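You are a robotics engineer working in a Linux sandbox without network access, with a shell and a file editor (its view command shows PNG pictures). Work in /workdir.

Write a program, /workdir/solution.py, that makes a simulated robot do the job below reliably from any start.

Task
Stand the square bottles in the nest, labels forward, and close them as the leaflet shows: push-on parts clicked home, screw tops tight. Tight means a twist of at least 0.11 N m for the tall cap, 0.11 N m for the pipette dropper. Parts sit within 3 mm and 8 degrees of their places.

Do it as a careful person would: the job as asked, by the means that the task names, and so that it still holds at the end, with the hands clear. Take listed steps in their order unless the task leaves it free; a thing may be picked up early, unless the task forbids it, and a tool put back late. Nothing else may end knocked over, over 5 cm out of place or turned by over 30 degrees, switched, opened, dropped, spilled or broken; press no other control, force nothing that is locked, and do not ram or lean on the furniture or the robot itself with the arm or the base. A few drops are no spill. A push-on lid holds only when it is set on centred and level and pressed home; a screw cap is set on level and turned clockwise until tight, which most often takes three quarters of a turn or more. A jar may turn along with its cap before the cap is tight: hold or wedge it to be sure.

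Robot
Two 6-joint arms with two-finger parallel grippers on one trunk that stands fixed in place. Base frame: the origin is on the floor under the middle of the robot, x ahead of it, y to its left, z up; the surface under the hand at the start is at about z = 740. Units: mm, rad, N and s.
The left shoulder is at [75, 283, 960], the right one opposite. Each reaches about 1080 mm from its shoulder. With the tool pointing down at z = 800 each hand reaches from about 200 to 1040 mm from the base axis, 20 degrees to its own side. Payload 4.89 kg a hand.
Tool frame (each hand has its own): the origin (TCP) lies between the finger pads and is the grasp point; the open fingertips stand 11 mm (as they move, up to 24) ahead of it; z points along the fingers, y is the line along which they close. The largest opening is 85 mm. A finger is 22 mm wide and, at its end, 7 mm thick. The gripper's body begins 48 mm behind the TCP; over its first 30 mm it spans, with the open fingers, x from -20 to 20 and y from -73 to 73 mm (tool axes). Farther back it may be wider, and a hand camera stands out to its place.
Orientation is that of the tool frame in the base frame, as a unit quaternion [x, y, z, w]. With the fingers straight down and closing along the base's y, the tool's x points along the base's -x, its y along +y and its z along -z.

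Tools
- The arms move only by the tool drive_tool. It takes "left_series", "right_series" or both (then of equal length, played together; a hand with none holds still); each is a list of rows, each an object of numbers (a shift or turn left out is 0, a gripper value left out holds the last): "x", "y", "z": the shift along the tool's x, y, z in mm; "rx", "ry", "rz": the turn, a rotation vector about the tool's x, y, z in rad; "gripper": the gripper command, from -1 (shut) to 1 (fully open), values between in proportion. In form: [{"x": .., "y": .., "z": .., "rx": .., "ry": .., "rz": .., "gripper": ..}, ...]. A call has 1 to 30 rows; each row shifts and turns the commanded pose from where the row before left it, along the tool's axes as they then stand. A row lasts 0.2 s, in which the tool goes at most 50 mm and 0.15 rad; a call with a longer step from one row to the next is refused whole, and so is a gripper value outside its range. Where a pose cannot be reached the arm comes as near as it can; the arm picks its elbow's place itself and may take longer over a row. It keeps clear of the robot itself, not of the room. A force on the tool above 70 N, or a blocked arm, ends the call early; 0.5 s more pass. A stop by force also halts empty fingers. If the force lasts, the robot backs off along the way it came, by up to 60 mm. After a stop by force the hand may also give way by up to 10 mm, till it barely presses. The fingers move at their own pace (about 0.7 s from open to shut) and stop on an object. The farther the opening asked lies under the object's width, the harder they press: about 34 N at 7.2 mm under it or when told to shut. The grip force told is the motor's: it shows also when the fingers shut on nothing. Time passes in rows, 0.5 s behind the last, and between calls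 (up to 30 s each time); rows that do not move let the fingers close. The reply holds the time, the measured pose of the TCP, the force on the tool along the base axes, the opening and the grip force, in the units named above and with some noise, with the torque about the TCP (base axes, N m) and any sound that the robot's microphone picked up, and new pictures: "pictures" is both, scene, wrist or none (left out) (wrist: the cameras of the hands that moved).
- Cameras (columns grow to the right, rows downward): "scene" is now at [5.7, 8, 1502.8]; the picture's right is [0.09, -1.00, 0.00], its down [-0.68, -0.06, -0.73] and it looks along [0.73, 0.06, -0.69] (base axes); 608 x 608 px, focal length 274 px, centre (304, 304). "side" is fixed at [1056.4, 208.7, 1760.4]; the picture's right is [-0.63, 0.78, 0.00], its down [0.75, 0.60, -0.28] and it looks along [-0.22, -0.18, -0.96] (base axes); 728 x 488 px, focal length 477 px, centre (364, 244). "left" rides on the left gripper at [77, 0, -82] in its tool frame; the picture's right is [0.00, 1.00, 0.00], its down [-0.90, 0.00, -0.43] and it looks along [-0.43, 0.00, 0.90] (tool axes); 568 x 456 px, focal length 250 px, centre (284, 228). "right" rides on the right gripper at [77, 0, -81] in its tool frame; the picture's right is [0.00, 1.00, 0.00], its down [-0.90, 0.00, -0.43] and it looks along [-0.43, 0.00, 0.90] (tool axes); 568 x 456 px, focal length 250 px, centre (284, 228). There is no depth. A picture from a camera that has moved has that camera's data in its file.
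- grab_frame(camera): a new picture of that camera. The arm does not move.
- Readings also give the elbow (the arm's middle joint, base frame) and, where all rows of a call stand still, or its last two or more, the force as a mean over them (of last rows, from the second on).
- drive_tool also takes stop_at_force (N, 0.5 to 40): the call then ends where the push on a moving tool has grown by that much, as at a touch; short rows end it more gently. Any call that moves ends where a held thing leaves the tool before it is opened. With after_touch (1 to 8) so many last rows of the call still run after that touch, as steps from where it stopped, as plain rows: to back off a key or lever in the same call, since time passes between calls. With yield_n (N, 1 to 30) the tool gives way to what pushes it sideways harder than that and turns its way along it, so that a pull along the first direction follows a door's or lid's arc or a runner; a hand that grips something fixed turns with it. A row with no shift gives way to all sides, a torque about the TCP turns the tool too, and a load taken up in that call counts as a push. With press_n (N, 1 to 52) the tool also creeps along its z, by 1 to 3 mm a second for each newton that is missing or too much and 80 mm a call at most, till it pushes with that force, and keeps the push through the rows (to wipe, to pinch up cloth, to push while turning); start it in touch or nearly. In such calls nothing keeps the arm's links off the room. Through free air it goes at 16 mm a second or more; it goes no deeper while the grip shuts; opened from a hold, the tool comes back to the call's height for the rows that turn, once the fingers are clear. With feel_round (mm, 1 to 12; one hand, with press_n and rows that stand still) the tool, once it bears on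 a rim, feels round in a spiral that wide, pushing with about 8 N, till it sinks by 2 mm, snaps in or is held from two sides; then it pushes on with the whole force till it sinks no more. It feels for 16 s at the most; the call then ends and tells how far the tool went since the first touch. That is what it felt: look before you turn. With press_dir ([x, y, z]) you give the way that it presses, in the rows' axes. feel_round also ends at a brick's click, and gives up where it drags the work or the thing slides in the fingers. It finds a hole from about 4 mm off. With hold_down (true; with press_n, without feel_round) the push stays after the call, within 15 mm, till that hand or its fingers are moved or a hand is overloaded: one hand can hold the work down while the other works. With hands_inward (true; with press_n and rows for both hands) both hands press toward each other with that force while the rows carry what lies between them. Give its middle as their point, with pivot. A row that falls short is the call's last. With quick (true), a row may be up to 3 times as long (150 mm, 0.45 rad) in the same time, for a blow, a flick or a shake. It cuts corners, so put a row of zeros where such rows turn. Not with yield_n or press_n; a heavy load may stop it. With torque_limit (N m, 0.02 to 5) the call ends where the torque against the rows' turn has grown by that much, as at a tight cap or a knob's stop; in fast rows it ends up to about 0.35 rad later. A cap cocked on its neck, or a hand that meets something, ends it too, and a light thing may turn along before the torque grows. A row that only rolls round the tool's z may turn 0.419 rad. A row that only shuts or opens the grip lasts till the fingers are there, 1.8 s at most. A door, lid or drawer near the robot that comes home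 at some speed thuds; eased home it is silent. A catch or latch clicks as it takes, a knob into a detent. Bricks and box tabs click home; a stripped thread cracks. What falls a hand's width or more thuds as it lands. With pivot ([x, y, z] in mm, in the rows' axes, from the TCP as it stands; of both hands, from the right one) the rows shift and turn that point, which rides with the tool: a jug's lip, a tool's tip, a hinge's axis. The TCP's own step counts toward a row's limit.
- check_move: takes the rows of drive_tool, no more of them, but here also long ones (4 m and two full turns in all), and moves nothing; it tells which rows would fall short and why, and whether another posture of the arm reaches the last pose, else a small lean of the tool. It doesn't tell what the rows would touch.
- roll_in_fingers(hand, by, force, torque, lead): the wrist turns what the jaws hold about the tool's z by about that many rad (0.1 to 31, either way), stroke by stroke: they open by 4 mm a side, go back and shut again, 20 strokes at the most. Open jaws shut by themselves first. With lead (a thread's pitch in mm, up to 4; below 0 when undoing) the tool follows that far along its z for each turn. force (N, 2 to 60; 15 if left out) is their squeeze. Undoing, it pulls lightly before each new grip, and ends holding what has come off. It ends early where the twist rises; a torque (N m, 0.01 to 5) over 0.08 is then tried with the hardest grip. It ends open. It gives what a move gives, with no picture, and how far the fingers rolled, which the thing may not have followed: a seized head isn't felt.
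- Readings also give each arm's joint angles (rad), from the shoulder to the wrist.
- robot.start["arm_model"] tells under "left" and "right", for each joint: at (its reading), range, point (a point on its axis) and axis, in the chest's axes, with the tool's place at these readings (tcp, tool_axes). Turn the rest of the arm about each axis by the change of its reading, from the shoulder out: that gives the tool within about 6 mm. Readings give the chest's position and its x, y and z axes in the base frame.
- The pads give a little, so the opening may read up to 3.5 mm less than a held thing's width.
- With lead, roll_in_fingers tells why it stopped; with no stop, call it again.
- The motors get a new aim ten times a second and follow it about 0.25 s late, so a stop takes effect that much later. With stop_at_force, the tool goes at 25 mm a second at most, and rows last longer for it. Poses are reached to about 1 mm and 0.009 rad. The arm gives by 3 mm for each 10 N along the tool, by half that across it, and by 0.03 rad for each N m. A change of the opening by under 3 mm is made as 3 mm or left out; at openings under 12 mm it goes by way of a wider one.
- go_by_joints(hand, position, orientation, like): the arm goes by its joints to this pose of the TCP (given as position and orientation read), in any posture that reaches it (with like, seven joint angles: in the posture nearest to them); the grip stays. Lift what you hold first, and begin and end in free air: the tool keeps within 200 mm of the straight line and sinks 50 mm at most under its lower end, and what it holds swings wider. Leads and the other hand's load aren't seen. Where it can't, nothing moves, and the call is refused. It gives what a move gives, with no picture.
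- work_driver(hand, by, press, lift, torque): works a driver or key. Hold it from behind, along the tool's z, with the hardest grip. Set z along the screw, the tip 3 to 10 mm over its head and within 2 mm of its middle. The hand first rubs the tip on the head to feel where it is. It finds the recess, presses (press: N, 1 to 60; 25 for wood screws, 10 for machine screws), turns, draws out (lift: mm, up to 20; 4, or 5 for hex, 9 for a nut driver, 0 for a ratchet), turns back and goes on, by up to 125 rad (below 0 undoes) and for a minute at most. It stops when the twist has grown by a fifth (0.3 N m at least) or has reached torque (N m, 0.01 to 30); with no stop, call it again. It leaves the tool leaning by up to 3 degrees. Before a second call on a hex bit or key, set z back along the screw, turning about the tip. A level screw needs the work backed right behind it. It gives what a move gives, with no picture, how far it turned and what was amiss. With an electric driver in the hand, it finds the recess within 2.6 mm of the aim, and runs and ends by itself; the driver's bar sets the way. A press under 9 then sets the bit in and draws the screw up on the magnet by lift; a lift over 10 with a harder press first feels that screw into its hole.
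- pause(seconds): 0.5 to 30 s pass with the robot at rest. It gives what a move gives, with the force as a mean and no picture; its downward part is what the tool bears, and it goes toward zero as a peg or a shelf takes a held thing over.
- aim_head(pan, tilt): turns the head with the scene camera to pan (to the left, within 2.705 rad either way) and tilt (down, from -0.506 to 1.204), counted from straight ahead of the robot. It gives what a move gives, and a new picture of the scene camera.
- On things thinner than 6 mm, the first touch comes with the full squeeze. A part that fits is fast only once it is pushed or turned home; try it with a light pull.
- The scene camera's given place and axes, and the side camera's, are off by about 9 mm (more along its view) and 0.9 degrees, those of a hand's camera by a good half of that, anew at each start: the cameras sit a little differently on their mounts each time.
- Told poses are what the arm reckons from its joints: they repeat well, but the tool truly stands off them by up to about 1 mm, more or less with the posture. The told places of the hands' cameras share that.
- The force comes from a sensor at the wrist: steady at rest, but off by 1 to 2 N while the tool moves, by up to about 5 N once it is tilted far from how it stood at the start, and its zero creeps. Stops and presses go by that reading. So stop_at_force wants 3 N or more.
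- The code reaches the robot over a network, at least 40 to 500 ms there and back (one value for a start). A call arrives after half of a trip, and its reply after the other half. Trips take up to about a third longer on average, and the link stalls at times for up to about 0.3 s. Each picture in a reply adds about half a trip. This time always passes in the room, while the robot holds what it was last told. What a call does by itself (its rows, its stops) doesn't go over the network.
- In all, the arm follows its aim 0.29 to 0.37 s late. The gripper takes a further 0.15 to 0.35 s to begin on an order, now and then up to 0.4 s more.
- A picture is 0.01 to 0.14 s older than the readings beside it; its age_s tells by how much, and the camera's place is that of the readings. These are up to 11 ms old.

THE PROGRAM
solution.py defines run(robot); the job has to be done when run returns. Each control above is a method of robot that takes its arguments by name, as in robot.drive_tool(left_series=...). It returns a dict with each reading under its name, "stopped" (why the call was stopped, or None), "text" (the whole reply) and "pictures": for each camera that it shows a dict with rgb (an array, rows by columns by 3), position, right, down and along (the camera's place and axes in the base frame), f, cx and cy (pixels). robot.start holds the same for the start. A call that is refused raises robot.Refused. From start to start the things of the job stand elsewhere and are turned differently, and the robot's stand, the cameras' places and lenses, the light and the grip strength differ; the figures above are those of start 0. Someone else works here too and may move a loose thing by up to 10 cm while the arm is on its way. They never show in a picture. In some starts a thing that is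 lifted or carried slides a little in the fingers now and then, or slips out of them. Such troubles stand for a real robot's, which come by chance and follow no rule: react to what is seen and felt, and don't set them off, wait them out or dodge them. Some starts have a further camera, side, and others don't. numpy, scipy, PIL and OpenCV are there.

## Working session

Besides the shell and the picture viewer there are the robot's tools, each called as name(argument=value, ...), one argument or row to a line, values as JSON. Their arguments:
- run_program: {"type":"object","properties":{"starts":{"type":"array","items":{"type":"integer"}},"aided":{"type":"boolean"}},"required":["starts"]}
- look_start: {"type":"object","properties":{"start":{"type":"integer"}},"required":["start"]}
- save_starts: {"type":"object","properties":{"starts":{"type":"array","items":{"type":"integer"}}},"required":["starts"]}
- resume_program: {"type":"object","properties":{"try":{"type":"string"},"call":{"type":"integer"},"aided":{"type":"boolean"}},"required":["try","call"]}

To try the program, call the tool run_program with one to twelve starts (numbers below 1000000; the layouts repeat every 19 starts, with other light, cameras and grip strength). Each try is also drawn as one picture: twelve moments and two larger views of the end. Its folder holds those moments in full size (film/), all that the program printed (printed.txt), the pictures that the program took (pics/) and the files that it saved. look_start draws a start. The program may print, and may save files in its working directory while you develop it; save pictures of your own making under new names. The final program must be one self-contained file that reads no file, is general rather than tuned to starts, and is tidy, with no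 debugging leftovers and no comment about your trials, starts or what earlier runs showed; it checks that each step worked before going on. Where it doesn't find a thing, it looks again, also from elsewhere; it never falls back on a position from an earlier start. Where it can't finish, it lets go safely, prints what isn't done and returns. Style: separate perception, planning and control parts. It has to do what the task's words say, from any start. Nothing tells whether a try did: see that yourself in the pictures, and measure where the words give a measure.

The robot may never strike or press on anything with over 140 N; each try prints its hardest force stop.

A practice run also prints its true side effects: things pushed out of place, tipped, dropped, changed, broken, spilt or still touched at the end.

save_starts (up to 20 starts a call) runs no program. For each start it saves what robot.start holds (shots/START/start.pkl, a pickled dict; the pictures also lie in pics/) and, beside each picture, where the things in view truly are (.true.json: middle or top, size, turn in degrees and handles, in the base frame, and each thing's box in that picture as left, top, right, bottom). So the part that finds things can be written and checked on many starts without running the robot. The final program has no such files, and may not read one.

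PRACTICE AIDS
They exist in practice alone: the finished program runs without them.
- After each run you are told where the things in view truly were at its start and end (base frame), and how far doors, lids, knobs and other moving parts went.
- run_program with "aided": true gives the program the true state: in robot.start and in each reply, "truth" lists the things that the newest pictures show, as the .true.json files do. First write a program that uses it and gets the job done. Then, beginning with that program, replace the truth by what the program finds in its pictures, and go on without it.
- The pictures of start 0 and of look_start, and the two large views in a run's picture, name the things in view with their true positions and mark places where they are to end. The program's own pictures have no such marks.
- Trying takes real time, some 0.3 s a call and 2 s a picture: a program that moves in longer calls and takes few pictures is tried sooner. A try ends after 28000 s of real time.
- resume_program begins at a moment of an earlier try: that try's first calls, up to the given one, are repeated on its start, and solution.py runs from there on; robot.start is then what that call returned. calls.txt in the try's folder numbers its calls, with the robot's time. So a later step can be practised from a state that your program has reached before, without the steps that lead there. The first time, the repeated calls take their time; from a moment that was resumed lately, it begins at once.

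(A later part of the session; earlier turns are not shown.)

```bash
cd /workdir && cat src/f2_handler.py src/g_job.py dev/hooks.py dev/build.py dev/rv.py dev/x6.py dev/lg.sh dev/tiles.py
```

```text
# ======================================================================================================
# Control: handling things
# ======================================================================================================

@dataclass
class Hold:
    """A thing in a hand."""
    name: str
    hand: str
    grasp: np.ndarray
    width: float
    origin: np.ndarray  # the tool's pose when it was taken


class Handler:
    """Takes things, puts them down, sets them in and fastens them."""

    def __init__(self, observer):
        self.observer, self.mover, self.rig, self.scene = observer, observer.mover, observer.rig, observer.scene
        self.hold = None

    def space_for(self, name):
        return partial(self.mover.space, without=[name], alone=True)

    def pick(self, name, plan, sighting):
        """Takes a loose thing and lifts it."""
        rig, hand, pose, waist = self.rig, plan.hand, sighting.pose, SHAPES[name].waist * EZ
        self.mover.park(OTHER[hand])
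        rig.grip(hand, plan.opening)
        self.mover.reach(hand, pose @ plan.grasp @ frame(at=plan.approach))
        seen = self.observer.recheck(name, hand, sighting)
        if seen is None:
            raise Trouble("it is no longer where it was")
        turn = spin(EZ, np.degrees(pose[2, :3] @ turn_between(pose, seen)))
        tool = turned_about(pose @ plan.grasp, carry(pose, waist), turn)
        tool = shifted(tool, (carry(seen, waist) - carry(pose, waist)) * [1, 1, 0])
        way_in = -tool[:3, :3] @ plan.approach
        rig.settle(hand, shifted(tool, -way_in), 0.7)
        try:
            self._close_in(plan, tool, way_in)
        except Trouble:
            rig.grip(hand, plan.opening)
            rig.line(hand, shifted(tool, -way_in))
            raise
        self.hold = Hold(name, hand, inverse(seen) @ rig.pose(hand), rig.opening(hand), rig.pose(hand))
        del self.scene.poses[name]
        in_seat = length((seen - self.scene.seat(name))[:2, 3]) < 8
        rig.line(hand, shifted(rig.aim(hand), (STEPS[name].entry + 8) * EZ if in_seat else 6 * EZ - 0.2 * way_in))

    def _close_in(self, plan, tool, way_in):
        rig, hand = self.rig, plan.hand
        if rig.feel(hand, way_in, 6):
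            trace("met", hand, (rig.pose(hand) - tool)[:3, 3])
            if length((rig.pose(hand) - tool)[:3, 3]) > 4:
                raise Trouble("the fingers met something on the way in")
            rig.line(hand, shifted(rig.aim(hand), 0.5 * EZ))
        width = rig.grip(hand, 0)
        trace("shut", hand, (rig.pose(hand) - tool)[:3, 3])
        if not plan.width - 5 < width < plan.width + 2.5:
            raise Trouble("the fingers did not close on it")

    def _carry_to(self, goal):
        """Takes the held thing to a pose."""
        hold = self.hold
        self.mover.reach(hold.hand, goal @ hold.grasp, load_balls(hold.name, hold.grasp), 0.75)
        if self.rig.opening(hold.hand) < 3:
            raise Trouble("it slipped out of the fingers")

    def _measure(self, base=None, later=()):
        """Measures the grasp anew; tells how far it has changed."""
        hold, before = self.hold, self.hold.grasp
        hold.grasp = self.observer.measure_held(hold.name, hold.hand, before, base, later)
        return distance_between(before, hold.grasp)

    def _replan(self, planner, goal, *arguments):
        """Of the goals that a planner finds for the thing as it is now held, the one that is most like the given."""
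        hold, width = self.hold, self.rig.opening(self.hold.hand)
        held = {hold.hand: np.array([(hold.grasp, width, width, np.zeros(3), 0)], GRASP)}
        pose = self.rig.pose(hold.hand) @ inverse(hold.grasp)
        plans = planner(hold.name, pose, held, self.scene, self.space_for(hold.name), *arguments)
        if not plans:
            raise Trouble("it sits askew in the fingers")
        return min(plans, key=lambda plan: plan.cost + 0.5 * distance_between(goal, plan.goal)).goal

    def _let_go(self, pose):
        hold, self.hold = self.hold, None
        self.scene.poses[hold.name] = pose
        self.rig.grip(hold.hand, self.rig.opening(hold.hand) + 9)
        self.rig.line(hold.hand, backed(self.rig.aim(hold.hand), STAND_OFF))

    def set_down(self, goal):
        """Puts the held thing down on open ground."""
        rig, hold = self.rig, self.hold
        self._carry_to(shifted(goal, 24 * EZ))
        if goal[2, 2] > 0.9:
            if self._measure(later=[goal @ hold.grasp, backed(goal @ hold.grasp, STAND_OFF)]) > 5:
                goal = self._replan(ways_to_ground, goal, 0)
            self._carry_to(shifted(goal, 24 * EZ))
        rig.feel(hold.hand, -19 * EZ, 4) or rig.feel(hold.hand, -10 * EZ, 3, 0.8)
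        trace("down", hold.hand, (rig.pose(hold.hand) @ inverse(hold.grasp) - goal)[:3, 3])
        self._let_go(goal)

    def set_in(self, goal):
        """Lowers the held thing into its seat and lets it go there."""
        rig, hold, step = self.rig, self.hold, STEPS[self.hold.name]
        base = (NEST, self.scene.nest) if step.base == "nest" else (SHAPES[step.base], self.scene.poses[step.base])
        place, misses = self.scene.seat(hold.name)[:3, 3], 0
        for _ in range(7):
            seat = frame(goal[:3, :3], place)
            self._carry_to(shifted(seat, (step.entry + 16) * EZ))
            if self._measure(base, [goal @ hold.grasp, backed(goal @ hold.grasp, STAND_OFF)]) > 7:
                goal = self._replan(ways_into_seat, goal)
                continue
            aside = 1.2 * heading(120 * misses) * (misses > 1)
            above = shifted(seat, (step.entry + 6) * EZ + aside) @ hold.grasp
            rig.line(hold.hand, above)
            rig.settle(hold.hand, above)
            touched = rig.feel(hold.hand, -(step.entry + 10) * EZ, 4.5, 1.4)
            short = (rig.pose(hold.hand) @ inverse(hold.grasp) - seat)[2, 3]
            trace("in", hold.hand, (rig.pose(hold.hand) @ inverse(hold.grasp) - seat)[:3, 3])
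            if touched and short < min(max(step.rest, (goal - seat)[2, 3]) + 3, step.entry - 3.5):
                return self._let_go(shifted(seat, step.rest * EZ))
            rig.line(hold.hand, shifted(above, 8 * EZ))
            misses += 1
        raise Trouble("it does not go in")

    def free_hand(self):
        """After trouble: puts down what is held, or notes where it may have fallen."""
        if self.hold is None:
            return
        rig, hold = self.rig, self.hold
        pose = rig.pose(hold.hand) @ inverse(hold.grasp)
        try:
            if rig.opening(hold.hand) > 3:
                self.set_down(self._replan(ways_to_ground, pose, 0))
        except Trouble as trouble:
            trace("trouble", trouble)
            if self.hold and rig.opening(hold.hand) > 3:
                self.mover.reach(hold.hand, shifted(hold.origin, 60 * EZ), load_balls(hold.name, hold.grasp))
                rig.feel(hold.hand, -60 * EZ, 4)
                self._let_go(rig.pose(hold.hand) @ inverse(hold.grasp))
        if self.hold:
            spot = rig.pose(hold.hand)[:3, 3]
            spot[2] = self.scene.ground(spot) + SHAPES[hold.name].radius
            self.scene.poses[hold.name], self.hold = frame(axes_from(EX, EZ), spot), None

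    def _come_from_above(self, name, height, opening, all_round=False):
        """Takes the better hand to a stand-off over a thing; gives it and the tool pose with the tips at a height."""
        point = carry(self.scene.poses[name], height * EZ)
        options = [((hand, tool), cost) for hand in HANDS
                   for tool, cost in poses_from_above(point, self.space_for(name)(hand, opening), all_round)]
        if not options:
            raise Trouble("it is out of reach from above")
        hand, tool = min(options, key=SECOND)[0]
        self.mover.park(OTHER[hand])
        self.mover.reach(hand, backed(tool, STAND_OFF))
        self.rig.grip(hand, opening)
        self.rig.settle(hand, backed(tool, STAND_OFF), 0.7)
        return hand, tool

    def press_home(self, name, clicks_before):
        """Presses a push-on part down with the fingertips; tells whether it has clicked."""
        rig, (height, opening) = self.rig, STEPS[name].ledge
        hand, tool = self._come_from_above(name, height + fingertip(opening), opening)
        try:
            touched = rig.feel(hand, -(STAND_OFF + 5) * EZ, 4, 2.5)
            trace("touch", hand, (rig.pose(hand) - tool)[:3, 3])
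            if not touched or (rig.pose(hand) - tool)[2, 3] > 5:
                raise Trouble("the fingertips did not meet it where they should")
            for force in (24, 38, 52):
                rig.press(hand, force)
                trace("press", hand, (rig.pose(hand) - tool)[:3, 3])
                if rig.clicks > clicks_before:
                    return True
            return False
        finally:
            rig.line(hand, backed(tool, STAND_OFF + 10))

    def screw_tight(self, name):
        """Turns a screw top till it is tight; tells whether it took about as many turns as a thread has."""
        rig, width, total = self.rig, 2 * SHAPES[name].radius, 0.0
        hand, tool = self._come_from_above(name, STEPS[name].band[1] - 17 + fingertip(width), width + 12, True)
        try:
            if rig.feel(hand, -STAND_OFF * EZ, 5) and (rig.pose(hand) - tool)[2, 3] > 4:
                raise Trouble("the fingers met something on the way in")
            for _ in range(2):
                rolled, tight = rig.screw(hand, 11.0, 15, TIGHTENING_TORQUE)
                trace("screw", hand, (rig.pose(hand) - tool)[:3, 3])
                total += rolled
                if tight:
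                    return total > 4
                rig.line(hand, frame(rig.aim(hand)[:3, :3], tool[:3, 3]))
            raise Trouble("it does not get tight")
        finally:
            rig.grip(hand, max(rig.opening(hand), width + 8))
            rig.line(hand, shifted(rig.aim(hand), (STAND_OFF + 10) * EZ))

    def unscrew(self, name):
        """Takes a screw top off its thread and leaves it resting on the neck."""
        rig, width = self.rig, 2 * SHAPES[name].radius
        hand, tool = self._come_from_above(name, STEPS[name].band[1] - 17 + fingertip(width), width + 12, True)
        try:
            rig.feel(hand, -STAND_OFF * EZ, 5)
            rig.screw(hand, -11.0, 40, 1.0)
            rig.feel(hand, -8 * EZ, 3, 1)
        finally:
            rig.grip(hand, width + 12)
            rig.line(hand, shifted(rig.aim(hand), (STAND_OFF + 10) * EZ))
# ======================================================================================================
# The job
# ======================================================================================================

class Job:
    """Takes the steps in their order, checks each and tries it again if need be."""

    ATTEMPTS = 9

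    def __init__(self, robot):
        self.rig, self.scene = Rig(robot), Scene()
        self.mover = Mover(self.rig, self.scene)
        self.observer = Observer(self.mover)
        self.handler = Handler(self.observer)
        self.open_steps = dict.fromkeys(STEPS, "it was not begun")

    def work(self):
        try:
            self.observer.survey()
            for name, step in STEPS.items():
                if not any(earlier in self.open_steps for earlier in (step.base, *step.after)):
                    self.take_step(name)
        except Trouble as trouble:
            print(f"Gave up: {trouble}.")
        finally:
            self.clear_hands()
        for name, reason in self.open_steps.items():
            print(f"Not done: the {name}; {reason}.")
        if not self.open_steps:
            print("All three bottles stand in the nest and are closed.")

    def take_step(self, name):
        failed_grasps, detours, sighting = [], 0, None
        for _ in range(self.ATTEMPTS):
            trace("begin", name)
            try:
                sighting = sighting or self.observer.locate(name, self.open_steps)
                if sighting is None:
                    self.open_steps[name] = "it was not found"
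                    return
                plans = plan_transfers(name, sighting.pose, self.scene, self.handler.space_for(name), sighting.oriented,
                                       35 * 3 ** detours, failed_grasps)
                if not plans:
                    raise Trouble("it is out of the fingers' reach")
                trace("plan", name, plans[0])
                failed_grasps.append(sighting.pose @ plans[0].grasp)
                self.handler.pick(name, plans[0], sighting)
                if plans[0].final:
                    sighting = self.fit(name, plans[0].goal)
                    if sighting is None:
                        del self.open_steps[name]
                        return
                else:
                    self.handler.set_down(plans[0].goal)
                    detours, sighting = detours + 1, None
            except Trouble as trouble:
                trace("trouble", trouble)
                self.open_steps[name], sighting = str(trouble), None
                self.handler.free_hand()

    def fit(self, name, goal):
        """Sets the held thing in and fastens it. Gives None if all is well, else how it is seen to sit."""
        step, helper, clicks = STEPS[name], OTHER[self.handler.hold.hand], self.rig.clicks
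        self.open_steps[name] = "it does not sit right"
        self.handler.set_in(goal)
        amiss = self.check_seat(name, helper, step.rest + 4)
        if amiss or not step.fastening:
            return amiss
        fast = self.handler.press_home(name, clicks) if step.fastening == "push" else self.handler.screw_tight(name)
        if not fast:
            amiss = self.check_seat(name, helper, 2.5)
            if amiss and step.fastening == "screw":
                self.handler.unscrew(name)
        if not amiss:
            self.scene.poses[name][2, 3] = self.scene.seat(name)[2, 3]
        return amiss

    def check_seat(self, name, hand, height):
        """Looks at a thing in its seat. Gives None if it sits right and no higher than given, else how it sits."""
        sighting, seat, top = self.observer.measure_seated(name, hand), self.scene.seat(name), SHAPES[name].height * EZ
        if sighting is None:
            raise Trouble("it did not stay in its seat")
        off = carry(sighting.pose, top) - carry(seat, top)
        turn = np.degrees(length(turn_between(seat, aligned(name, sighting.pose, seat))))
        if length(off[:2]) > 4 or off[2] > height or turn > 8:
            self.scene.poses[name] = sighting.pose
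            return sighting
        self.scene.poses[name] = shifted(seat, off * [1, 1, 0] + STEPS[name].rest * EZ)
        return None

    def clear_hands(self):
        """Lets go of anything that is held and takes both hands away from the work."""
        if self.scene.board is None:
            return
        for action in (self.handler.free_hand, *(partial(self.mover.park, hand) for hand in HANDS)):
            try:
                action()
            except Trouble as trouble:
                print(f"The hands are not clear: {trouble}.")


def run(robot):
    Job(robot).work()
import pickle,time,traceback,os
np.set_printoptions(suppress=True,precision=1,linewidth=200)
def log(*a):
    with open('log.txt','a') as f: print(f'#{JOB[0].rig.robot.n}',*a,file=f)
def extras(r):
    known=('time','left_','right_','chest','head','"','left joints','right joints','hardest','picture','the picture')
    return ' '.join(l for l in r['text'].split('\n') if l.strip() and not l.startswith(known)).replace("the force on the tool changed by as much as was asked; the commanded pose now lies on the row's line, as far along as the tool got",'touch')[:300]
class Spy:
    def __init__(s,r): s.r=r;s.start=r.start;s.Refused=r.Refused;s.n=0;s.T={};s.take(r.start)
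    def take(s,rep):
        for t in rep.get('truth') or []: s.T[t['name'].replace(' square','')]=t
    def __getattr__(s,k):
        f=getattr(s.r,k)
        def g(**a):
            rep=f(**a);s.n+=1;s.take(rep);x=extras(rep)
            if x and k=='drive_tool' and not(x.endswith('touch') and x.startswith('stopped')) and x!='heard: snap': log('!!',x)
            return rep
        return g
def say(rig,h,tag): log(f'{tag}: F',np.array(rig.reply[h+'_ft_force']),'w',rig.opening(h),'|',extras(rig.reply))
def state(job):
    sc=job.scene
    return dict(board=sc.board,leaflet=sc.leaflet,clutter=[(c.pose,c.half,c.corner) for c in sc.clutter],poses=dict(sc.poses),leads=job.observer.leads,aims=dict(job.rig._aims),lens={h:(l.mount,l.zoom,l.bias) for h,l in job.rig.lenses.items()},open=dict(job.open_steps),more={k:getattr(job,k) for k in ('leaflet_home',) if hasattr(job,k)})
def save(job): pickle.dump(state(job),open(f'state_{job.rig.robot.n}.pkl','wb'))
def restore(job,path):
    st=pickle.load(open(path,'rb'));sc=job.scene;sc.board=st['board'];sc.leaflet=st['leaflet'];sc.clutter=[Solid(*c) for c in st['clutter']];sc.poses=st['poses'];job.observer.leads=st['leads'];job.rig._aims=st['aims'];job.open_steps=st['open'];job.__dict__.update(st['more'])
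    for h,l in st['lens'].items(): job.rig.lenses[h]=Lens(*l)
_view=Rig.view
def view_(rig,h):
    v=_view(rig,h)
    with open('views.pkl','ab') as f: pickle.dump(dict(n=rig.robot.n,hand=h,carrier=v.carrier,f=v.told_focal,screens=[(c.pose,c.half,c.corner) for c in v.screens],T=dict(rig.robot.T),state=state(JOB[0]),tools={k:rig.pose(k) for k in HANDS},openings={k:rig.opening(k) for k in HANDS}),f)
    return v
Rig.view=view_
def overlay(v,items,size=150,pad=1.7):
    sh,P=items[0];px=v.project(carry(P,sh.skin(200)[0]));c=(px.max(0)+px.min(0))/2;k=size/(pad*(px.max(0)-px.min(0)).max()+6)
    M=np.array([[k,0,size/2-k*c[0]],[0,k,size/2-k*c[1]]]);im=cv2.warpAffine(v.rgb,M,(size,size),flags=cv2.INTER_CUBIC)
    for (sh,P),col in zip(items,[(255,0,255),(0,255,255),(0,255,0)]*3):
        for p in v.project(carry(P,outline(v,sh,P,spacing=max(1,3/k))[0]))@M[:,:2].T+M[:,2]:
            x,y=np.round(p).astype(int)
            if 0<=x<size and 0<=y<size: im[y,x]=col
    return im
def show(views,items,tag):
    os.makedirs('tiles',exist_ok=True)
    for i,v in enumerate(views):
        im=overlay(v,items);cv2.putText(im,f'{JOB[0].rig.robot.n} {tag}',(2,11),0,.38,(255,255,0));cv2.imwrite(f'tiles/{JOB[0].rig.robot.n:04d}_{i}.png',im[...,::-1])
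JOB=[];T0=time.time()
def trace(tag,*a):
    job=JOB[0];rig=job.rig
    if tag=='go': return a[1] or log('NO PATH',a[0])
    if tag=='begin': save(job);return log('BEGIN',a[0],'real %.0f cpu %.0f sim %.0f'%(time.time()-T0,time.process_time(),rig.reply['time']))
    if tag=='trouble': return log('TROUBLE',str(a[0])[:200],'@',[f.name for f in traceback.extract_tb(a[0].__traceback__)][1:])
    if tag=='leads':
        t=rig.robot.T.get(a[0]);return log('leads',a[0],*[f'{SHAPES[a[0]].middle(p).round()} {s:.2f}' for p,s in a[1][:3]],t and t['centre'] or '')
    if a and isinstance(a[0],str) and a[0] in HANDS: return say(rig,a[0],tag+' '+' '.join(map(str,a[1:])))
    if tag=='plan':
        p=a[1];return log('plan',p.hand,'final' if p.final else 'stage','lean %.0f'%angle_between(p.grasp[:3,2],-EZ),'waist',carry(inverse(p.grasp),SHAPES[a[0]].waist*EZ),'w %.0f/%.0f c%.0f'%(p.width,p.opening,p.cost),'goal',p.goal[:3,3].round(),'z',(p.goal@p.grasp)[:3,2])
    if len(a)==5 and isinstance(a[1],list):
        name,views,P,sup,Q=a;sh=SHAPES.get(name,LEAFLET);t=rig.robot.T.get(name);show(views[-2:],[(sh,P)],f'{tag} {sup:.2f}')
        with open('fits.pkl','ab') as f: pickle.dump((rig.robot.n,tag,name,len(views),P,sup,Q),f)
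        return log(f'{tag} {name[:5]} n{len(views)} s{sup:.2f} at',sh.middle(P),'tilt %.0f'%angle_between(P[:3,2],EZ),'d',sh.middle(P)-sh.middle(Q),'%.0f°'%angle_between(P[:3,2],Q[:3,2]),*(['err',sh.middle(P)-t['centre'],t['tilt']] if t else []))
    log(tag,*a)
def run(robot):
    job=Job(Spy(robot));JOB.append(job)
    if robot.start['time']>5:
        path,n=open('/workdir/dev/resume.txt').read().split();restore(job,f'/workdir/runs/{path}/state_{n}.pkl');job.rig.robot.n=int(n)
        job.observer.survey=lambda:None;step=job.take_step;job.take_step=lambda name:name in job.open_steps and step(name)
    job.work();log('END real %.0f cpu %.0f'%(time.time()-T0,time.process_time()),job.open_steps)
import sys,glob,re
files=sorted(glob.glob('/workdir/src/*.py'))
body='\n\n'.join(open(f).read().rstrip('\n')+'\n' for f in files)
clean=''.join(l for l in body.splitlines(True) if not l.lstrip().startswith('trace('))
open('/workdir/dev/sol.py','w').write(body+'\n\ndef trace(*a): pass\n')
if sys.argv[1:]==['final']: open('/workdir/solution.py','w').write(clean)
elif sys.argv[1:]!=['-']:
    open('/workdir/solution.py','w').write(body+''.join('\n\n'+open(f).read() for f in sys.argv[1:]))
import pickle,glob,time,sys,os
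from sol import *
import sol
from data import overlay
np.set_printoptions(suppress=True,precision=2,linewidth=220)
def stream(p):
    out=[]
    with open(p,'rb') as f:
        while True:
            try: out.append(pickle.load(f))
            except EOFError: return out
class Run:
    def __init__(s,name):
        s.name=name;s.dir=f'/workdir/runs/{name}';s.rec=stream(s.dir+'/views.pkl');s.start=int(name.split('start')[1])
        F=sorted([f for f in glob.glob(s.dir+'/pics/*.png') if not os.path.basename(f).startswith('000') and 'scene' not in f],key=lambda f:int(os.path.basename(f).split('_')[0]))
        for r,f in zip(s.rec,F): r['file']=f;assert r['hand'] in f,(r['n'],f)
        s.S=pickle.load(open(f'/workdir/shots/{s.start%19}/start.pkl','rb'));s.arms={h:Arm(h,s.S) for h in HANDS}
        s.lens={h:Lens(*l) for h,l in s.rec[-1]['state']['lens'].items()}
    def at(s,n): return [r for r in s.rec if r['n']<=n][-1]
    def view(s,r):
        v=View(dict(rgb=cv2.imread(r['file'])[...,::-1].copy(),f=r['f'],cx=284,cy=228),r['carrier'],s.lens[r['hand']],[Solid(*a) for a in r['screens']]);v.n=r['n'];v.rec=r;return v
    def views(s,a,b): return [s.view(r) for r in s.rec if a<=r['n']<=b]
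    def scene(s,n):
        p=f'{s.dir}/state_{n}.pkl';st=pickle.load(open(p,'rb')) if os.path.exists(p) else s.at(n)['state'];sc=Scene();sc.board=st['board'];sc.leaflet=st['leaflet'];sc.clutter=[Solid(*c) for c in st['clutter']];sc.poses=dict(st['poses']);return sc
    def fits(s): return stream(s.dir+'/fits.pkl')
    def first(s): return min(int(f.split('_')[-1][:-4]) for f in glob.glob(s.dir+'/state_*.pkl'))
def sheet(T,n,out='/workdir/pics/m1.png'):
    cv2.imwrite(out,np.vstack([np.hstack((T[i:i+n]+n*[0*T[0]])[:n]) for i in range(0,len(T),n)])[...,::-1])
def resumed(robot,run,n):
    job=Job(Spy(robot));JOB.append(job);rec=[]
    with open(f'/workdir/runs/{run}/views.pkl','rb') as f:
        while not rec or rec[-1]['n']<=n: rec.append(pickle.load(f))
    pickle.dump(rec[-2]['state'],open('tmp.pkl','wb'));restore(job,'tmp.pkl');job.rig.robot.n=n
    for h in HANDS: job.rig._reckon(h,2)
    return job
#!/bin/bash
# lg.sh run from to
awk -v a=$2 -v b=$3 '{n=substr($1,2)+0; if(n>=a&&n<=b) print}' /workdir/runs/$1/log.txt | sed 's/  */ /g; s/\[ /[/g; s/ \]/]/g; s/stopped in row [0-9]* ([a-z]* hand): //' | cut -c1-${4:-170}
import sys,glob,cv2,numpy as np,os
# tiles.py run from to [run from to ...]
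T=[];a=sys.argv[1:]
for r,lo,hi in zip(a[::3],a[1::3],a[2::3]):
    T+=[cv2.imread(f) for f in sorted(glob.glob(f'/workdir/runs/{r}/tiles/*.png')) if int(lo)<=int(os.path.basename(f)[:4])<=int(hi)]
n=min(9,len(T));cv2.imwrite('/workdir/pics/m1.png',np.vstack([np.hstack((T[i:i+n]+n*[0*T[0]])[:n]) for i in range(0,len(T),n)]))
```

```bash
cd /workdir && cp -r src src_bak2 && cat dev/t7.py dev/t5.py dev/data.py dev/tab.py dev/x7.py && ls runs shots && df -h /workdir | tail -1
```

```text
from data import *
import sys
G=pickle.load(open('dev/gt.pkl','rb'))
for s in map(int,sys.argv[1:]):
    V,lens,T,S,B=calibrated(s);sc=Scene();sc.board=B;sc.poses={n:levelled(n,G[s,n][0]) for n in SHAPES if (s,n) in G};lf=T['closure trial leaflet']
    sc.leaflet=frame(spin(EZ,lf['yaw']-90),[*lf['centre'][:2],740])@LEAFLET_UPRIGHT
    arms={h:Arm(h,S) for h in HANDS};out=[]
    for name in STEPS:
        P=sc.poses[name];sf=lambda h,o:Space(arms[h],sc.obstacles(name),o);t=time.time();o=name[:4]
        for k in range(3):
            pl=plan_transfers(name,P,sc,sf,True,35*3**k)
            if not pl: o+=' NONE';break
            p=pl[0];o+=' %s%s%.0f/w%.0f'%(p.hand[0],'F' if p.final else 's',p.cost,p.width);P=levelled(name,p.goal)
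            if p.final: break
        sc.poses[name]=sc.seat(name);st=STEPS[name]
        if st.fastening:
            z,op=(st.ledge[0]+24,st.ledge[1]) if st.ledge else (st.band[1]+6.5,41)
            o+=' top'+'/'.join('%.0f'%(poses_from_above(carry(sc.poses[name],z*EZ),sf(h,op),not st.ledge)+[(0,999)])[0][1] for h in HANDS)
        out.append(o+' %.0fs'%(time.time()-t))
    print(s,' | '.join(out),flush=True)
from data import *
from mont import mont
import sys,os
CLOSE=os.environ.get('CLOSE')
G=pickle.load(open('dev/gt.pkl','rb'));ims=[];lab=[]
ORDER=[*BOTTLES,'dust cap','pipette dropper','pour spout','tall cap','drip insert']
for s in list(map(int,sys.argv[1:])) or STARTS:
    V,lens,T,S,B=calibrated(s);t=time.time()
    pic=S['pictures']['scene'];sv=View(pic,'scene',np.eye(4),Lens(picture_pose(pic)))
    b,sc=find_board([sv]+[v for v in V if v.tag=='up'])
    scene=Scene(B);scene.leaflet,sup=find_leaflet([v for v in V if v.tag in('up','high')],scene)
    W=[v for v in V if v.tag in('high','low')];scene.clutter=find_clutter(W,scene)
    if not CLOSE: print(s,'board',(b-B)[:2,3].round(),'%.2f'%sc,'leaf',(scene.leaflet[:3,3]-T['closure trial leaflet']['centre']).round(),scene.leaflet[:3,2],'%.2f'%sup,'clutter',len(scene.clutter),'%.1fs'%(time.time()-t))
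    out=''
    for n in ORDER:
        if CLOSE:
            W=[v for v in V if v.tag=='close '+n]
            if not W: continue
        t=time.time();F=search(W,n,scene,*([np.array(T[n]['centre']),110] if CLOSE else []));sh=SHAPES[n]
        out+=f' | {n[:4]} '+'/'.join('%.2f'%f[1] for f in F[:2])
        if not F: continue
        P=F[0][0];bad=True
        if F[0][1]>.2: scene.poses[n]=P
        if (s,n) in G:
            Q=G[s,n][0];e=length(carry(P,EZ*sh.height/2)-carry(Q,EZ*sh.height/2));a=angle_between(P[:3,2],Q[:3,2]);a=min(a,180-a) if 'cap' in n else a
            out+=' %.1f %.0f°'%(e,a);bad=e>2.5 or a>8
        if bad:
            v=nearest_views(W,carry(P,EZ*sh.waist),scene.screens(n),1)
            if v: ims.append(overlay(v[0],[(sh,P)],150,pad=2));lab.append(f'{s} {n}')
    print(s,out)
if ims: mont(ims,'pics/m1.png',8,labels=lab)
import pickle,glob,time
from sol import *
np.set_printoptions(suppress=True,precision=2,linewidth=220)
STARTS=[0,1,3,5,6,7,9,10,13,14,15]
def load(s,run='008'):
    L=pickle.load(open(f'/workdir/runs/{run}_start{s}/log.pkl','rb'));lens={h:Lens(CAMERA_MOUNT) for h in HANDS};V=[];T={}
    for l in L:
        if l[0]=='err': continue
        d=l[1];v=View(dict(rgb=d['rgb'],f=d['told_focal'],cx=284,cy=228),d['carrier'],lens[d['camera']],[Solid(*a) for a in d['screens']])
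        v.camera=d['camera'];v.tag=l[0];v.truth={t['name'].replace(' square',''):t for t in l[2]};T.update(v.truth);V.append(v)
    return V,lens,T,pickle.load(open(f'/workdir/runs/{run}_start{s}/start.pkl','rb'))
def calibrated(s):
    V,lens,T,S=load(s);C=pickle.load(open('/workdir/dev/cals.pkl','rb'))
    for h in HANDS: lens[h].mount,lens[h].zoom,lens[h].bias=C[s,h]
    return V,lens,T,S,frame(at=[*T['closure trial board']['centre'][:2],740])
def true_poses(name,t):
    sh=SHAPES[name];c=np.array(t['centre']);out=[]
    if t['tilt']<10: R=[spin(EZ,t['yaw']-90)]
    else: R=[axes_from(heading(t['yaw']+k)*np.sin(np.radians(t['tilt']))+EZ*np.cos(np.radians(t['tilt'])),EZ) for k in (90,-90,0,180)]
    return [frame(r,c-r[:,2]*sh.height/2) for r in R]
def overlay(v,items,size=160,zoom=None,pad=1.35):
    sh,P=items[0];px=v.project(carry(P,sh.skin(200)[0]));c=(px.max(0)+px.min(0))/2;k=zoom or size/(pad*(px.max(0)-px.min(0)).max()+6)
    M=np.array([[k,0,size/2-k*c[0]],[0,k,size/2-k*c[1]]]);im=cv2.warpAffine(v.rgb,M,(size,size),flags=cv2.INTER_CUBIC)
    for (sh,P),col in zip(items,[(255,0,255),(0,255,255),(0,255,0)]*3):
        for p in v.project(carry(P,outline(v,sh,P,spacing=max(1,5/k))[0]))@M[:,:2].T+M[:,2]:
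            x,y=np.round(p).astype(int)
            if 0<=x<size and 0<=y<size: im[y,x]=col
    return im
import json,glob,sys
def truth(s):
    T={}
    for f in glob.glob(f'/workdir/shots/{s}/pics/*.true.json'):
        for t in json.load(open(f))['things']: T[t['name']]=t
    return T
if __name__=='__main__':
  for s in map(int,sys.argv[1:]):
    T=truth(s); print('---',s)
    for n in sorted(T):
        t=T[n]
        if any(k in n for k in ['bottle','cap','spout','insert','dropper','trial']):
            print(' ',n[:22].ljust(22),[int(a) for a in t['centre']],[int(a) for a in t.get('size')] if s<3 or 'leaf' in n and 0 else '',int(t.get('yaw')),t.get('tilt'))
    print('   other:',[(n,[int(a) for a in T[n]['centre']]) for n in T if not any(k in n for k in ['bottle','cap','spout','insert','dropper','trial','arm'])])
def run(robot):
    job=resumed(robot,'016_start5',691);rig=job.rig;h='left';rig._reckon(h);T=rig.pose(h)
    for off in ((0,0),(1.5,0),(-3,0),(0,-3.5),(-1,2),(-1,-1)):
        if any(off):
            A=shifted(T,[*off,6]);rig.line(h,A);rig.settle(h,A);rig.feel(h,-20*EZ,3.5,1.0);print('touch',(rig.pose(h)-T)[:3,3])
        t=rig.reply['time'];rig.drive(h,5*[rig.aim(h)],press_n=5,feel_round=4,press_dir=[float(x) for x in -rig.aim(h)[2,:3]])
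        print(off,(rig.pose(h)-T)[:3,3],rig.reply['left_ft_force'],'%.0fs'%(rig.reply['time']-t),rig.reply['stopped'],'|',extras(rig.reply)[:200])
        rig._reckon(h);rig.view('right');rig.line(h,shifted(rig.aim(h),20*EZ));rig._reckon(h)
    print(list(rig.reply)[20:])
runs:
002_start1
003_start0
004_start18
005_start18
006_start1
007_start1
008_start0
008_start1
008_start10
008_start11
008_start13
008_start14
008_start15
008_start3
008_start5
008_start6
008_start7
008_start9
009_start4
010_start4
011_start4
012_start4
013_start4
014_start4
015_start4
016_start0
016_start1
016_start5
016_start6
017_start6
018_start5

shots:
0
1
10
11
12
13
14
15
16
17
18
19
2
3
4
5
6
7
8
9
/dev/vda        252G  2.5G   79G   4% /
```

View /workdir/start0/pics/000_side.png

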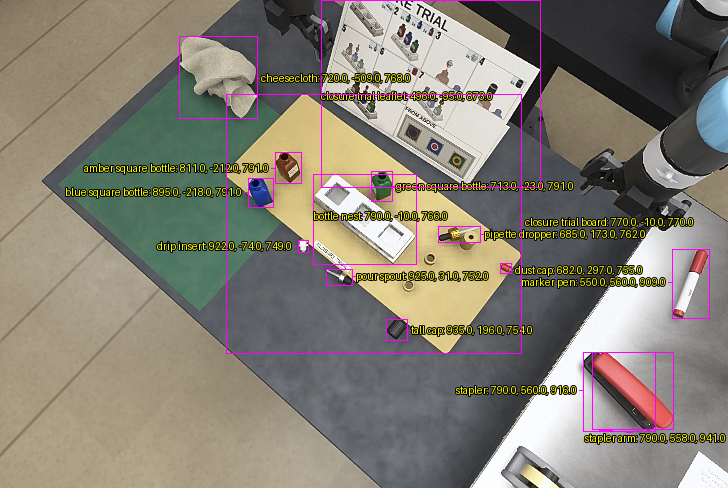

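```bash
cd /workdir && grep -n "BEGIN" runs/016_start6/log.txt | cut -c1-80; dev/lg.sh 016_start6 0 330 150 | head -90
```

```text
11:#42 BEGIN amber bottle real 113 cpu 24 sim 106
20:#68 BEGIN blue bottle real 190 cpu 28 sim 196
29:#94 BEGIN green bottle real 252 cpu 32 sim 264
38:#118 BEGIN drip insert real 310 cpu 35 sim 331
60:#191 BEGIN drip insert real 450 cpu 43 sim 470
84:#269 BEGIN drip insert real 641 cpu 66 sim 645
106:#343 BEGIN drip insert real 790 cpu 72 sim 794
128:#422 BEGIN drip insert real 943 cpu 79 sim 945
150:#500 BEGIN drip insert real 1091 cpu 90 sim 1094
160:#526 BEGIN drip insert real 1162 cpu 95 sim 1168
182:#606 BEGIN drip insert real 1335 cpu 102 sim 1326
204:#687 BEGIN drip insert real 1526 cpu 109 sim 1500
217:#728 BEGIN tall cap real 1644 cpu 112 sim 1605
227:#760 BEGIN pour spout real 1802 cpu 117 sim 1731
234:#778 BEGIN pour spout real 1848 cpu 122 sim 1776
246:#807 BEGIN dust cap real 1939 cpu 125 sim 1856
257:#841 BEGIN pipette dropper real 2037 cpu 128 sim 1951
#4 board [717.2 -63.4 740.] 0.4517333026960785
#42 survey [720. -60.6 739.6] [-0. 0.2 0.1] leaflet [465.7 -25. 870.9] 0.6876574841950033
#42 leads amber bottle [844. -359. 791.] 0.66 [844.0, -358.0, 791.0]
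#42 leads blue bottle [838. -272. 791.] 0.57 [838.0, -271.0, 791.0]
#42 leads green bottle [618. -117. 791.] 0.62 [618.0, -117.0, 791.0]
#42 leads dust cap [847. 247. 755.] 0.54 [846.0, 247.0, 755.0]
#42 leads pipette dropper [658. 246. 763.] 0.52 [817. -100. 761.] 0.09 [845. 224. 763.] 0.04 [658.0, 246.0, 763.0]
#42 leads pour spout [823. -111. 760.] 0.43 [527. 173. 751.] 0.19 [839. 225. 760.] 0.12 [823.0, -110.0, 760.0]
#42 leads tall cap [833. 202. 764.] 0.67 [649. -473. 754.] 0.19 [456. 202. 754.] 0.14 [833.0, 203.0, 764.0]
#42 leads drip insert [889. -102. 751.] 0.61 [529. 179. 749.] 0.29 [535. 94. 749.] 0.23 [889.0, -102.0, 750.0]
#42 BEGIN amber bottle real 113 cpu 24 sim 106
#44 seen amber n1 s0.56 at [844.2 -358.5 790.6] tilt 1 d [0.4 0.3 -0.7] 1° err [0.2 -0.5 -0.4] 0
#46 seen amber n1 s0.60 at [844.1 -358.6 790.8] tilt 0 d [-0.1 -0.2 0.2] 1° err [0.1 -0.6 -0.2] 0
#46 plan right final lean 0 waist [0. 0. 20.1] w 37/52 c-6 goal [740. -136. 762.] z [0. 0. -1.]
#51 pre amber n1 s0.83 at [844.1 -358.7 790.9] tilt 0 d [-0. -0.1 0.1] 0° err [0.1 -0.7 -0.1] 0
#54 shut [0.1 0.1 0.8]: F [0.1 -1. 0.7] w 36.7 | 
#60 held amber n2 s0.72 at [740.5 -136.2 843.2] tilt 1 d [-0.2 0.3 0.3] 1° err [-0.5 -0.2 0.2] 0
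#64 in [-0.4 -0.2 0.9]: F [0.8 -0.5 0.7] w 36.7 | touch
#68 seated amber n2 s0.73 at [739.3 -136.1 805.4] tilt 0 d [-0.6 -0.5 0.8] 0° err [-0.7 -0.1 0.4] 0
#68 BEGIN blue bottle real 190 cpu 28 sim 196
#71 seen blue n1 s0.70 at [838.4 -271.9 790.5] tilt 0 d [0.5 -0.1 -0.4] 0° err [0.4 -0.9 -0.5] 0
#73 seen blue n1 s0.56 at [838.3 -271.8 790.9] tilt 0 d [-0.1 0.1 0.4] 0° err [0.3 -0.8 -0.1] 0
#73 plan right final lean 0 waist [0. 0. 29.1] w 37/52 c-5 goal [740. -61. 762.] z [0. 0. -1.]
#76 pre blue n1 s0.78 at [838.3 -271.6 790.8] tilt 0 d [-0.1 0.2 -0.1] 0° err [0.3 -0.6 -0.2] 0
#79 shut [-0. -0.4 0.5]: F [0.9 -1.2 0.1] w 36.7 | 
#86 held blue n2 s0.72 at [740.2 -60.2 842.2] tilt 0 d [0.2 -0.1 0.8] 0° err [0.2 -0.2 0.2] 0
#90 in [0.5 -0.4 3.]: F [1.1 -0.9 1.3] w 36.7 | touch
#94 seated blue n2 s0.75 at [740.7 -60.3 804.8] tilt 0 d [0.7 0.3 0.2] 0° err [-0.3 -0.3 -0.2] 0
#94 BEGIN green bottle real 252 cpu 32 sim 264
#98 seen green n1 s0.28 at [606.4 -99.7 769.7] tilt 70 d [-11.3 17.8 -21.1] 70° err [-11.6 17.3 -21.3] 0
#100 seen green n1 s0.63 at [617.7 -117.1 791.1] tilt 1 d [11.3 -17.5 21.4] 70° err [-0.3 -0.1 0.1] 0
#100 plan right final lean 0 waist [0. 0. 20.1] w 37/52 c-0 goal [740. 14. 762.] z [0. 0. -1.]
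#104 pre green n1 s0.83 at [617.8 -117.4 791.3] tilt 0 d [0.1 -0.3 0.1] 0° err [-0.2 -0.4 0.3] 0
#106 shut [0.1 0.7 0.1]: F [1.1 -0.6 -0.2] w 37.3 | 
#112 held green n2 s0.68 at [740.6 15. 842.3] tilt 1 d [0.4 0.2 -0.3] 1° err [0.6 0. 0.3] 0
#114 in [0.5 0.3 0.3]: F [0.3 -1.2 0.6] w 37.3 | touch
#118 seated green n2 s0.73 at [740.6 15.2 804.8] tilt 0 d [0.5 0.8 0.3] 0° err [0.6 0.2 -0.2] 0
#118 BEGIN drip insert real 310 cpu 35 sim 331
#122 seen drip n1 s0.56 at [889.7 -102. 750.] tilt 89 d [0.8 -0.1 -1.] 1° err [0.7 -0. -0.] 90
#124 seen drip n1 s0.58 at [889. -101.8 750.8] tilt 90 d [-0.7 0.2 0.8] 1° err [-0. 0.2 0.8] 90
#124 plan right final lean 55 waist [2.7 0. 18.] w 21/36 c18 goal [739. -136. 840.] z [-0.2 0.8 -0.6]
#127 pre drip n1 s0.80 at [889. -101.8 750.9] tilt 89 d [0. -0. 0.1] 1° err [0. 0.2 0.9] 90
#129 shut [0. -0.1 -0.3]: F [0.1 -1.2 1.] w 20.9 | 
#135 held drip n2 s0.50 at [739.6 -135.8 876.4] tilt 3 d [-0.3 0.9 0.2] 3° err [0.6 0.2 -0.6] 1
#139 in [0.2 -0.1 12.4]: F [0.4 -1.9 -0.8] w 20.9 | touch
#144 held drip n2 s0.59 at [739.2 -136.8 876.9] tilt 1 d [-0.4 -0.6 -0.2] 1° err [0.2 -0.8 -0.1] 2
#148 in [0.9 -0.5 13.2]: F [0.5 -2.4 -0.2] w 20.9 | touch
#152 held drip n2 s0.61 at [739.2 -135.6 876.7] tilt 1 d [-0.1 -0.2 -0.2] 0° err [-0.8 -0.6 -0.3] 2
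#156 in [-0.2 -1.5 10.]: F [0.6 -1.4 -0.4] w 20.9 | touch
#160 held drip n2 s0.61 at [739.9 -136. 877.] tilt 1 d [0.3 -0.1 0.6] 1° err [-0.1 -1. -0.] 2
#162 in [1.4 0. 13.9]: F [0. -2. 0.2] w 20.9 | touch
#166 held drip n2 s0.61 at [739.7 -136.1 876.5] tilt 0 d [0.3 -0.2 0.2] 0° err [-0.3 -1.1 -0.5] 2
#168 in [-0.9 0.8 13.8]: F [0.6 -1.8 -0.4] w 20.9 | touch
#172 held drip n2 s0.63 at [739.8 -135.1 876.6] tilt 1 d [-0.1 0.2 -0.2] 1° err [-0.2 -1.1 -0.4] 3
#175 in [0. -1.9 10.7]: F [0.4 -1.4 -0.7] w 20.9 | touch
#180 held drip n2 s0.58 at [738.8 -135.8 877.1] tilt 1 d [0.2 -0.1 0.1] 1° err [-0.2 -0.8 0.1] 2
#184 in [1.5 0.2 14.]: F [0.3 -2. -0.6] w 20.9 | touch
#185 TROUBLE it does not go in @ ['fit', 'set_in']
#189 down [0. -0.1 0.2]: F [0.6 -2.7 0.9] w 20.9 | touch
#191 BEGIN drip insert real 450 cpu 43 sim 470
#194 seen drip n1 s0.60 at [708.9 -280.5 758.1] tilt 91 d [-0.3 0.6 0.] 1° err [0.9 0.5 -0.9] 90
#196 seen drip n1 s0.60 at [708.4 -280.8 758.7] tilt 90 d [-0.5 -0.3 0.6] 1° err [0.4 0.2 -0.3] 90
#196 plan right final lean 27 waist [-5.3 0. 18.] w 21/36 c9 goal [739. -136. 837.] z [-0.2 -0.4 -0.9]
#201 pre drip n1 s0.72 at [708.4 -280.8 758.6] tilt 90 d [0.1 -0.1 -0.1] 0° err [0.4 0.2 -0.4] 90
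#203 !! the right forearm leant on something, up to 16 N
#204 !! the right forearm leant on something, up to 17 N
#204 shut [0.3 -0.1 -0.3]: F [-0.1 -2.2 0.9] w 20.3 | the right forearm leant on something, up to 17 N
#211 held drip n2 s0.32 at [740.7 -136.4 878.6] tilt 0 d [1. 0.2 0.8] 1° err [1.7 0.6 0.6] 1
#215 in [0.3 1.1 7.]: F [1.8 -1.1 -1.1] w 20.3 | touch
#220 held drip n2 s0.34 at [738.7 -136.2 877.] tilt 1 d [0. 0.6 -0.3] 0° err [1.7 0.8 -0.] 1
#224 in [0.1 0.3 7.1]: F [1.1 -0.3 -0.7] w 20.3 | touch
#228 held drip n2 s0.32 at [738.7 -137. 876.4] tilt 0 d [-0.6 -0.2 -0.5] 0° err [0.7 1. -0.6] 0
#231 in [-0.4 -0.2 6.7]: F [1.1 -0.7 -0.7] w 20.3 | touch
#236 held drip n2 s0.32 at [739.8 -135.4 877.] tilt 1 d [0.4 1.1 0.2] 1° err [0.8 1.6 -0.] 1
#240 in [1. 1.4 6.2]: F [1.3 -0.4 -0.2] w 20.3 | touch
#244 held drip n2 s0.34 at [738.9 -138. 876.9] tilt 1 d [-0.6 -1. -0.3] 1° err [0.9 1. -0.1] 2
#248 in [-0.5 1. 6.3]: F [1.4 -0.4 -0.6] w 20.3 | touch
#252 held drip n2 s0.35 at [738.5 -136.3 876.5] tilt 1 d [-0.2 -0.4 -0.2] 1° err [0.5 0.7 -0.5] 1
#255 in [-0.4 -0.9 6.3]: F [1.3 -1.4 -0.6] w 20.3 | touch
#259 held drip n2 s0.33 at [740. -135.7 877.5] tilt 1 d [0.6 0.8 0.5] 1° err [1. 1.3 -0.5] 0
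#262 in [1.7 0.6 6.7]: F [0.3 -0.6 -0.3] w 20.3 | touch
#263 TROUBLE it does not go in @ ['fit', 'set_in']
#267 down [0.5 0.2 1.9]: F [-0.3 -1.8 -0.4] w 20.3 | touch
#269 BEGIN drip insert real 641 cpu 66 sim 645
#273 seen drip n1 s0.57 at [710.5 -280.1 758.1] tilt 90 d [0.6 1.3 0.] 0° err [0.5 0.9 0.1] 90
#275 seen drip n1 s0.59 at [710.5 -280.5 758.5] tilt 89 d [0. -0.4 0.4] 1° err [0.5 0.5 0.5] 90
#275 plan right final lean 27 waist [-5.3 0. 18.] w 21/36 c7 goal [739. -136. 837.] z [0.3 0.3 -0.9]
#278 pre drip n1 s0.73 at [710.4 -280.6 758.7] tilt 89 d [-0.1 -0.1 0.1] 0° err [0.4 0.4 0.7] 90
#280 shut [-0.1 -0.2 0.]: F [0.6 -2.2 -2.] w 20.3 | 
#286 held drip n2 s0.62 at [738.7 -136.2 876.5] tilt 2 d [-0. 0.3 -0.4] 1° err [-0.3 -0.2 -1.5] 1
```

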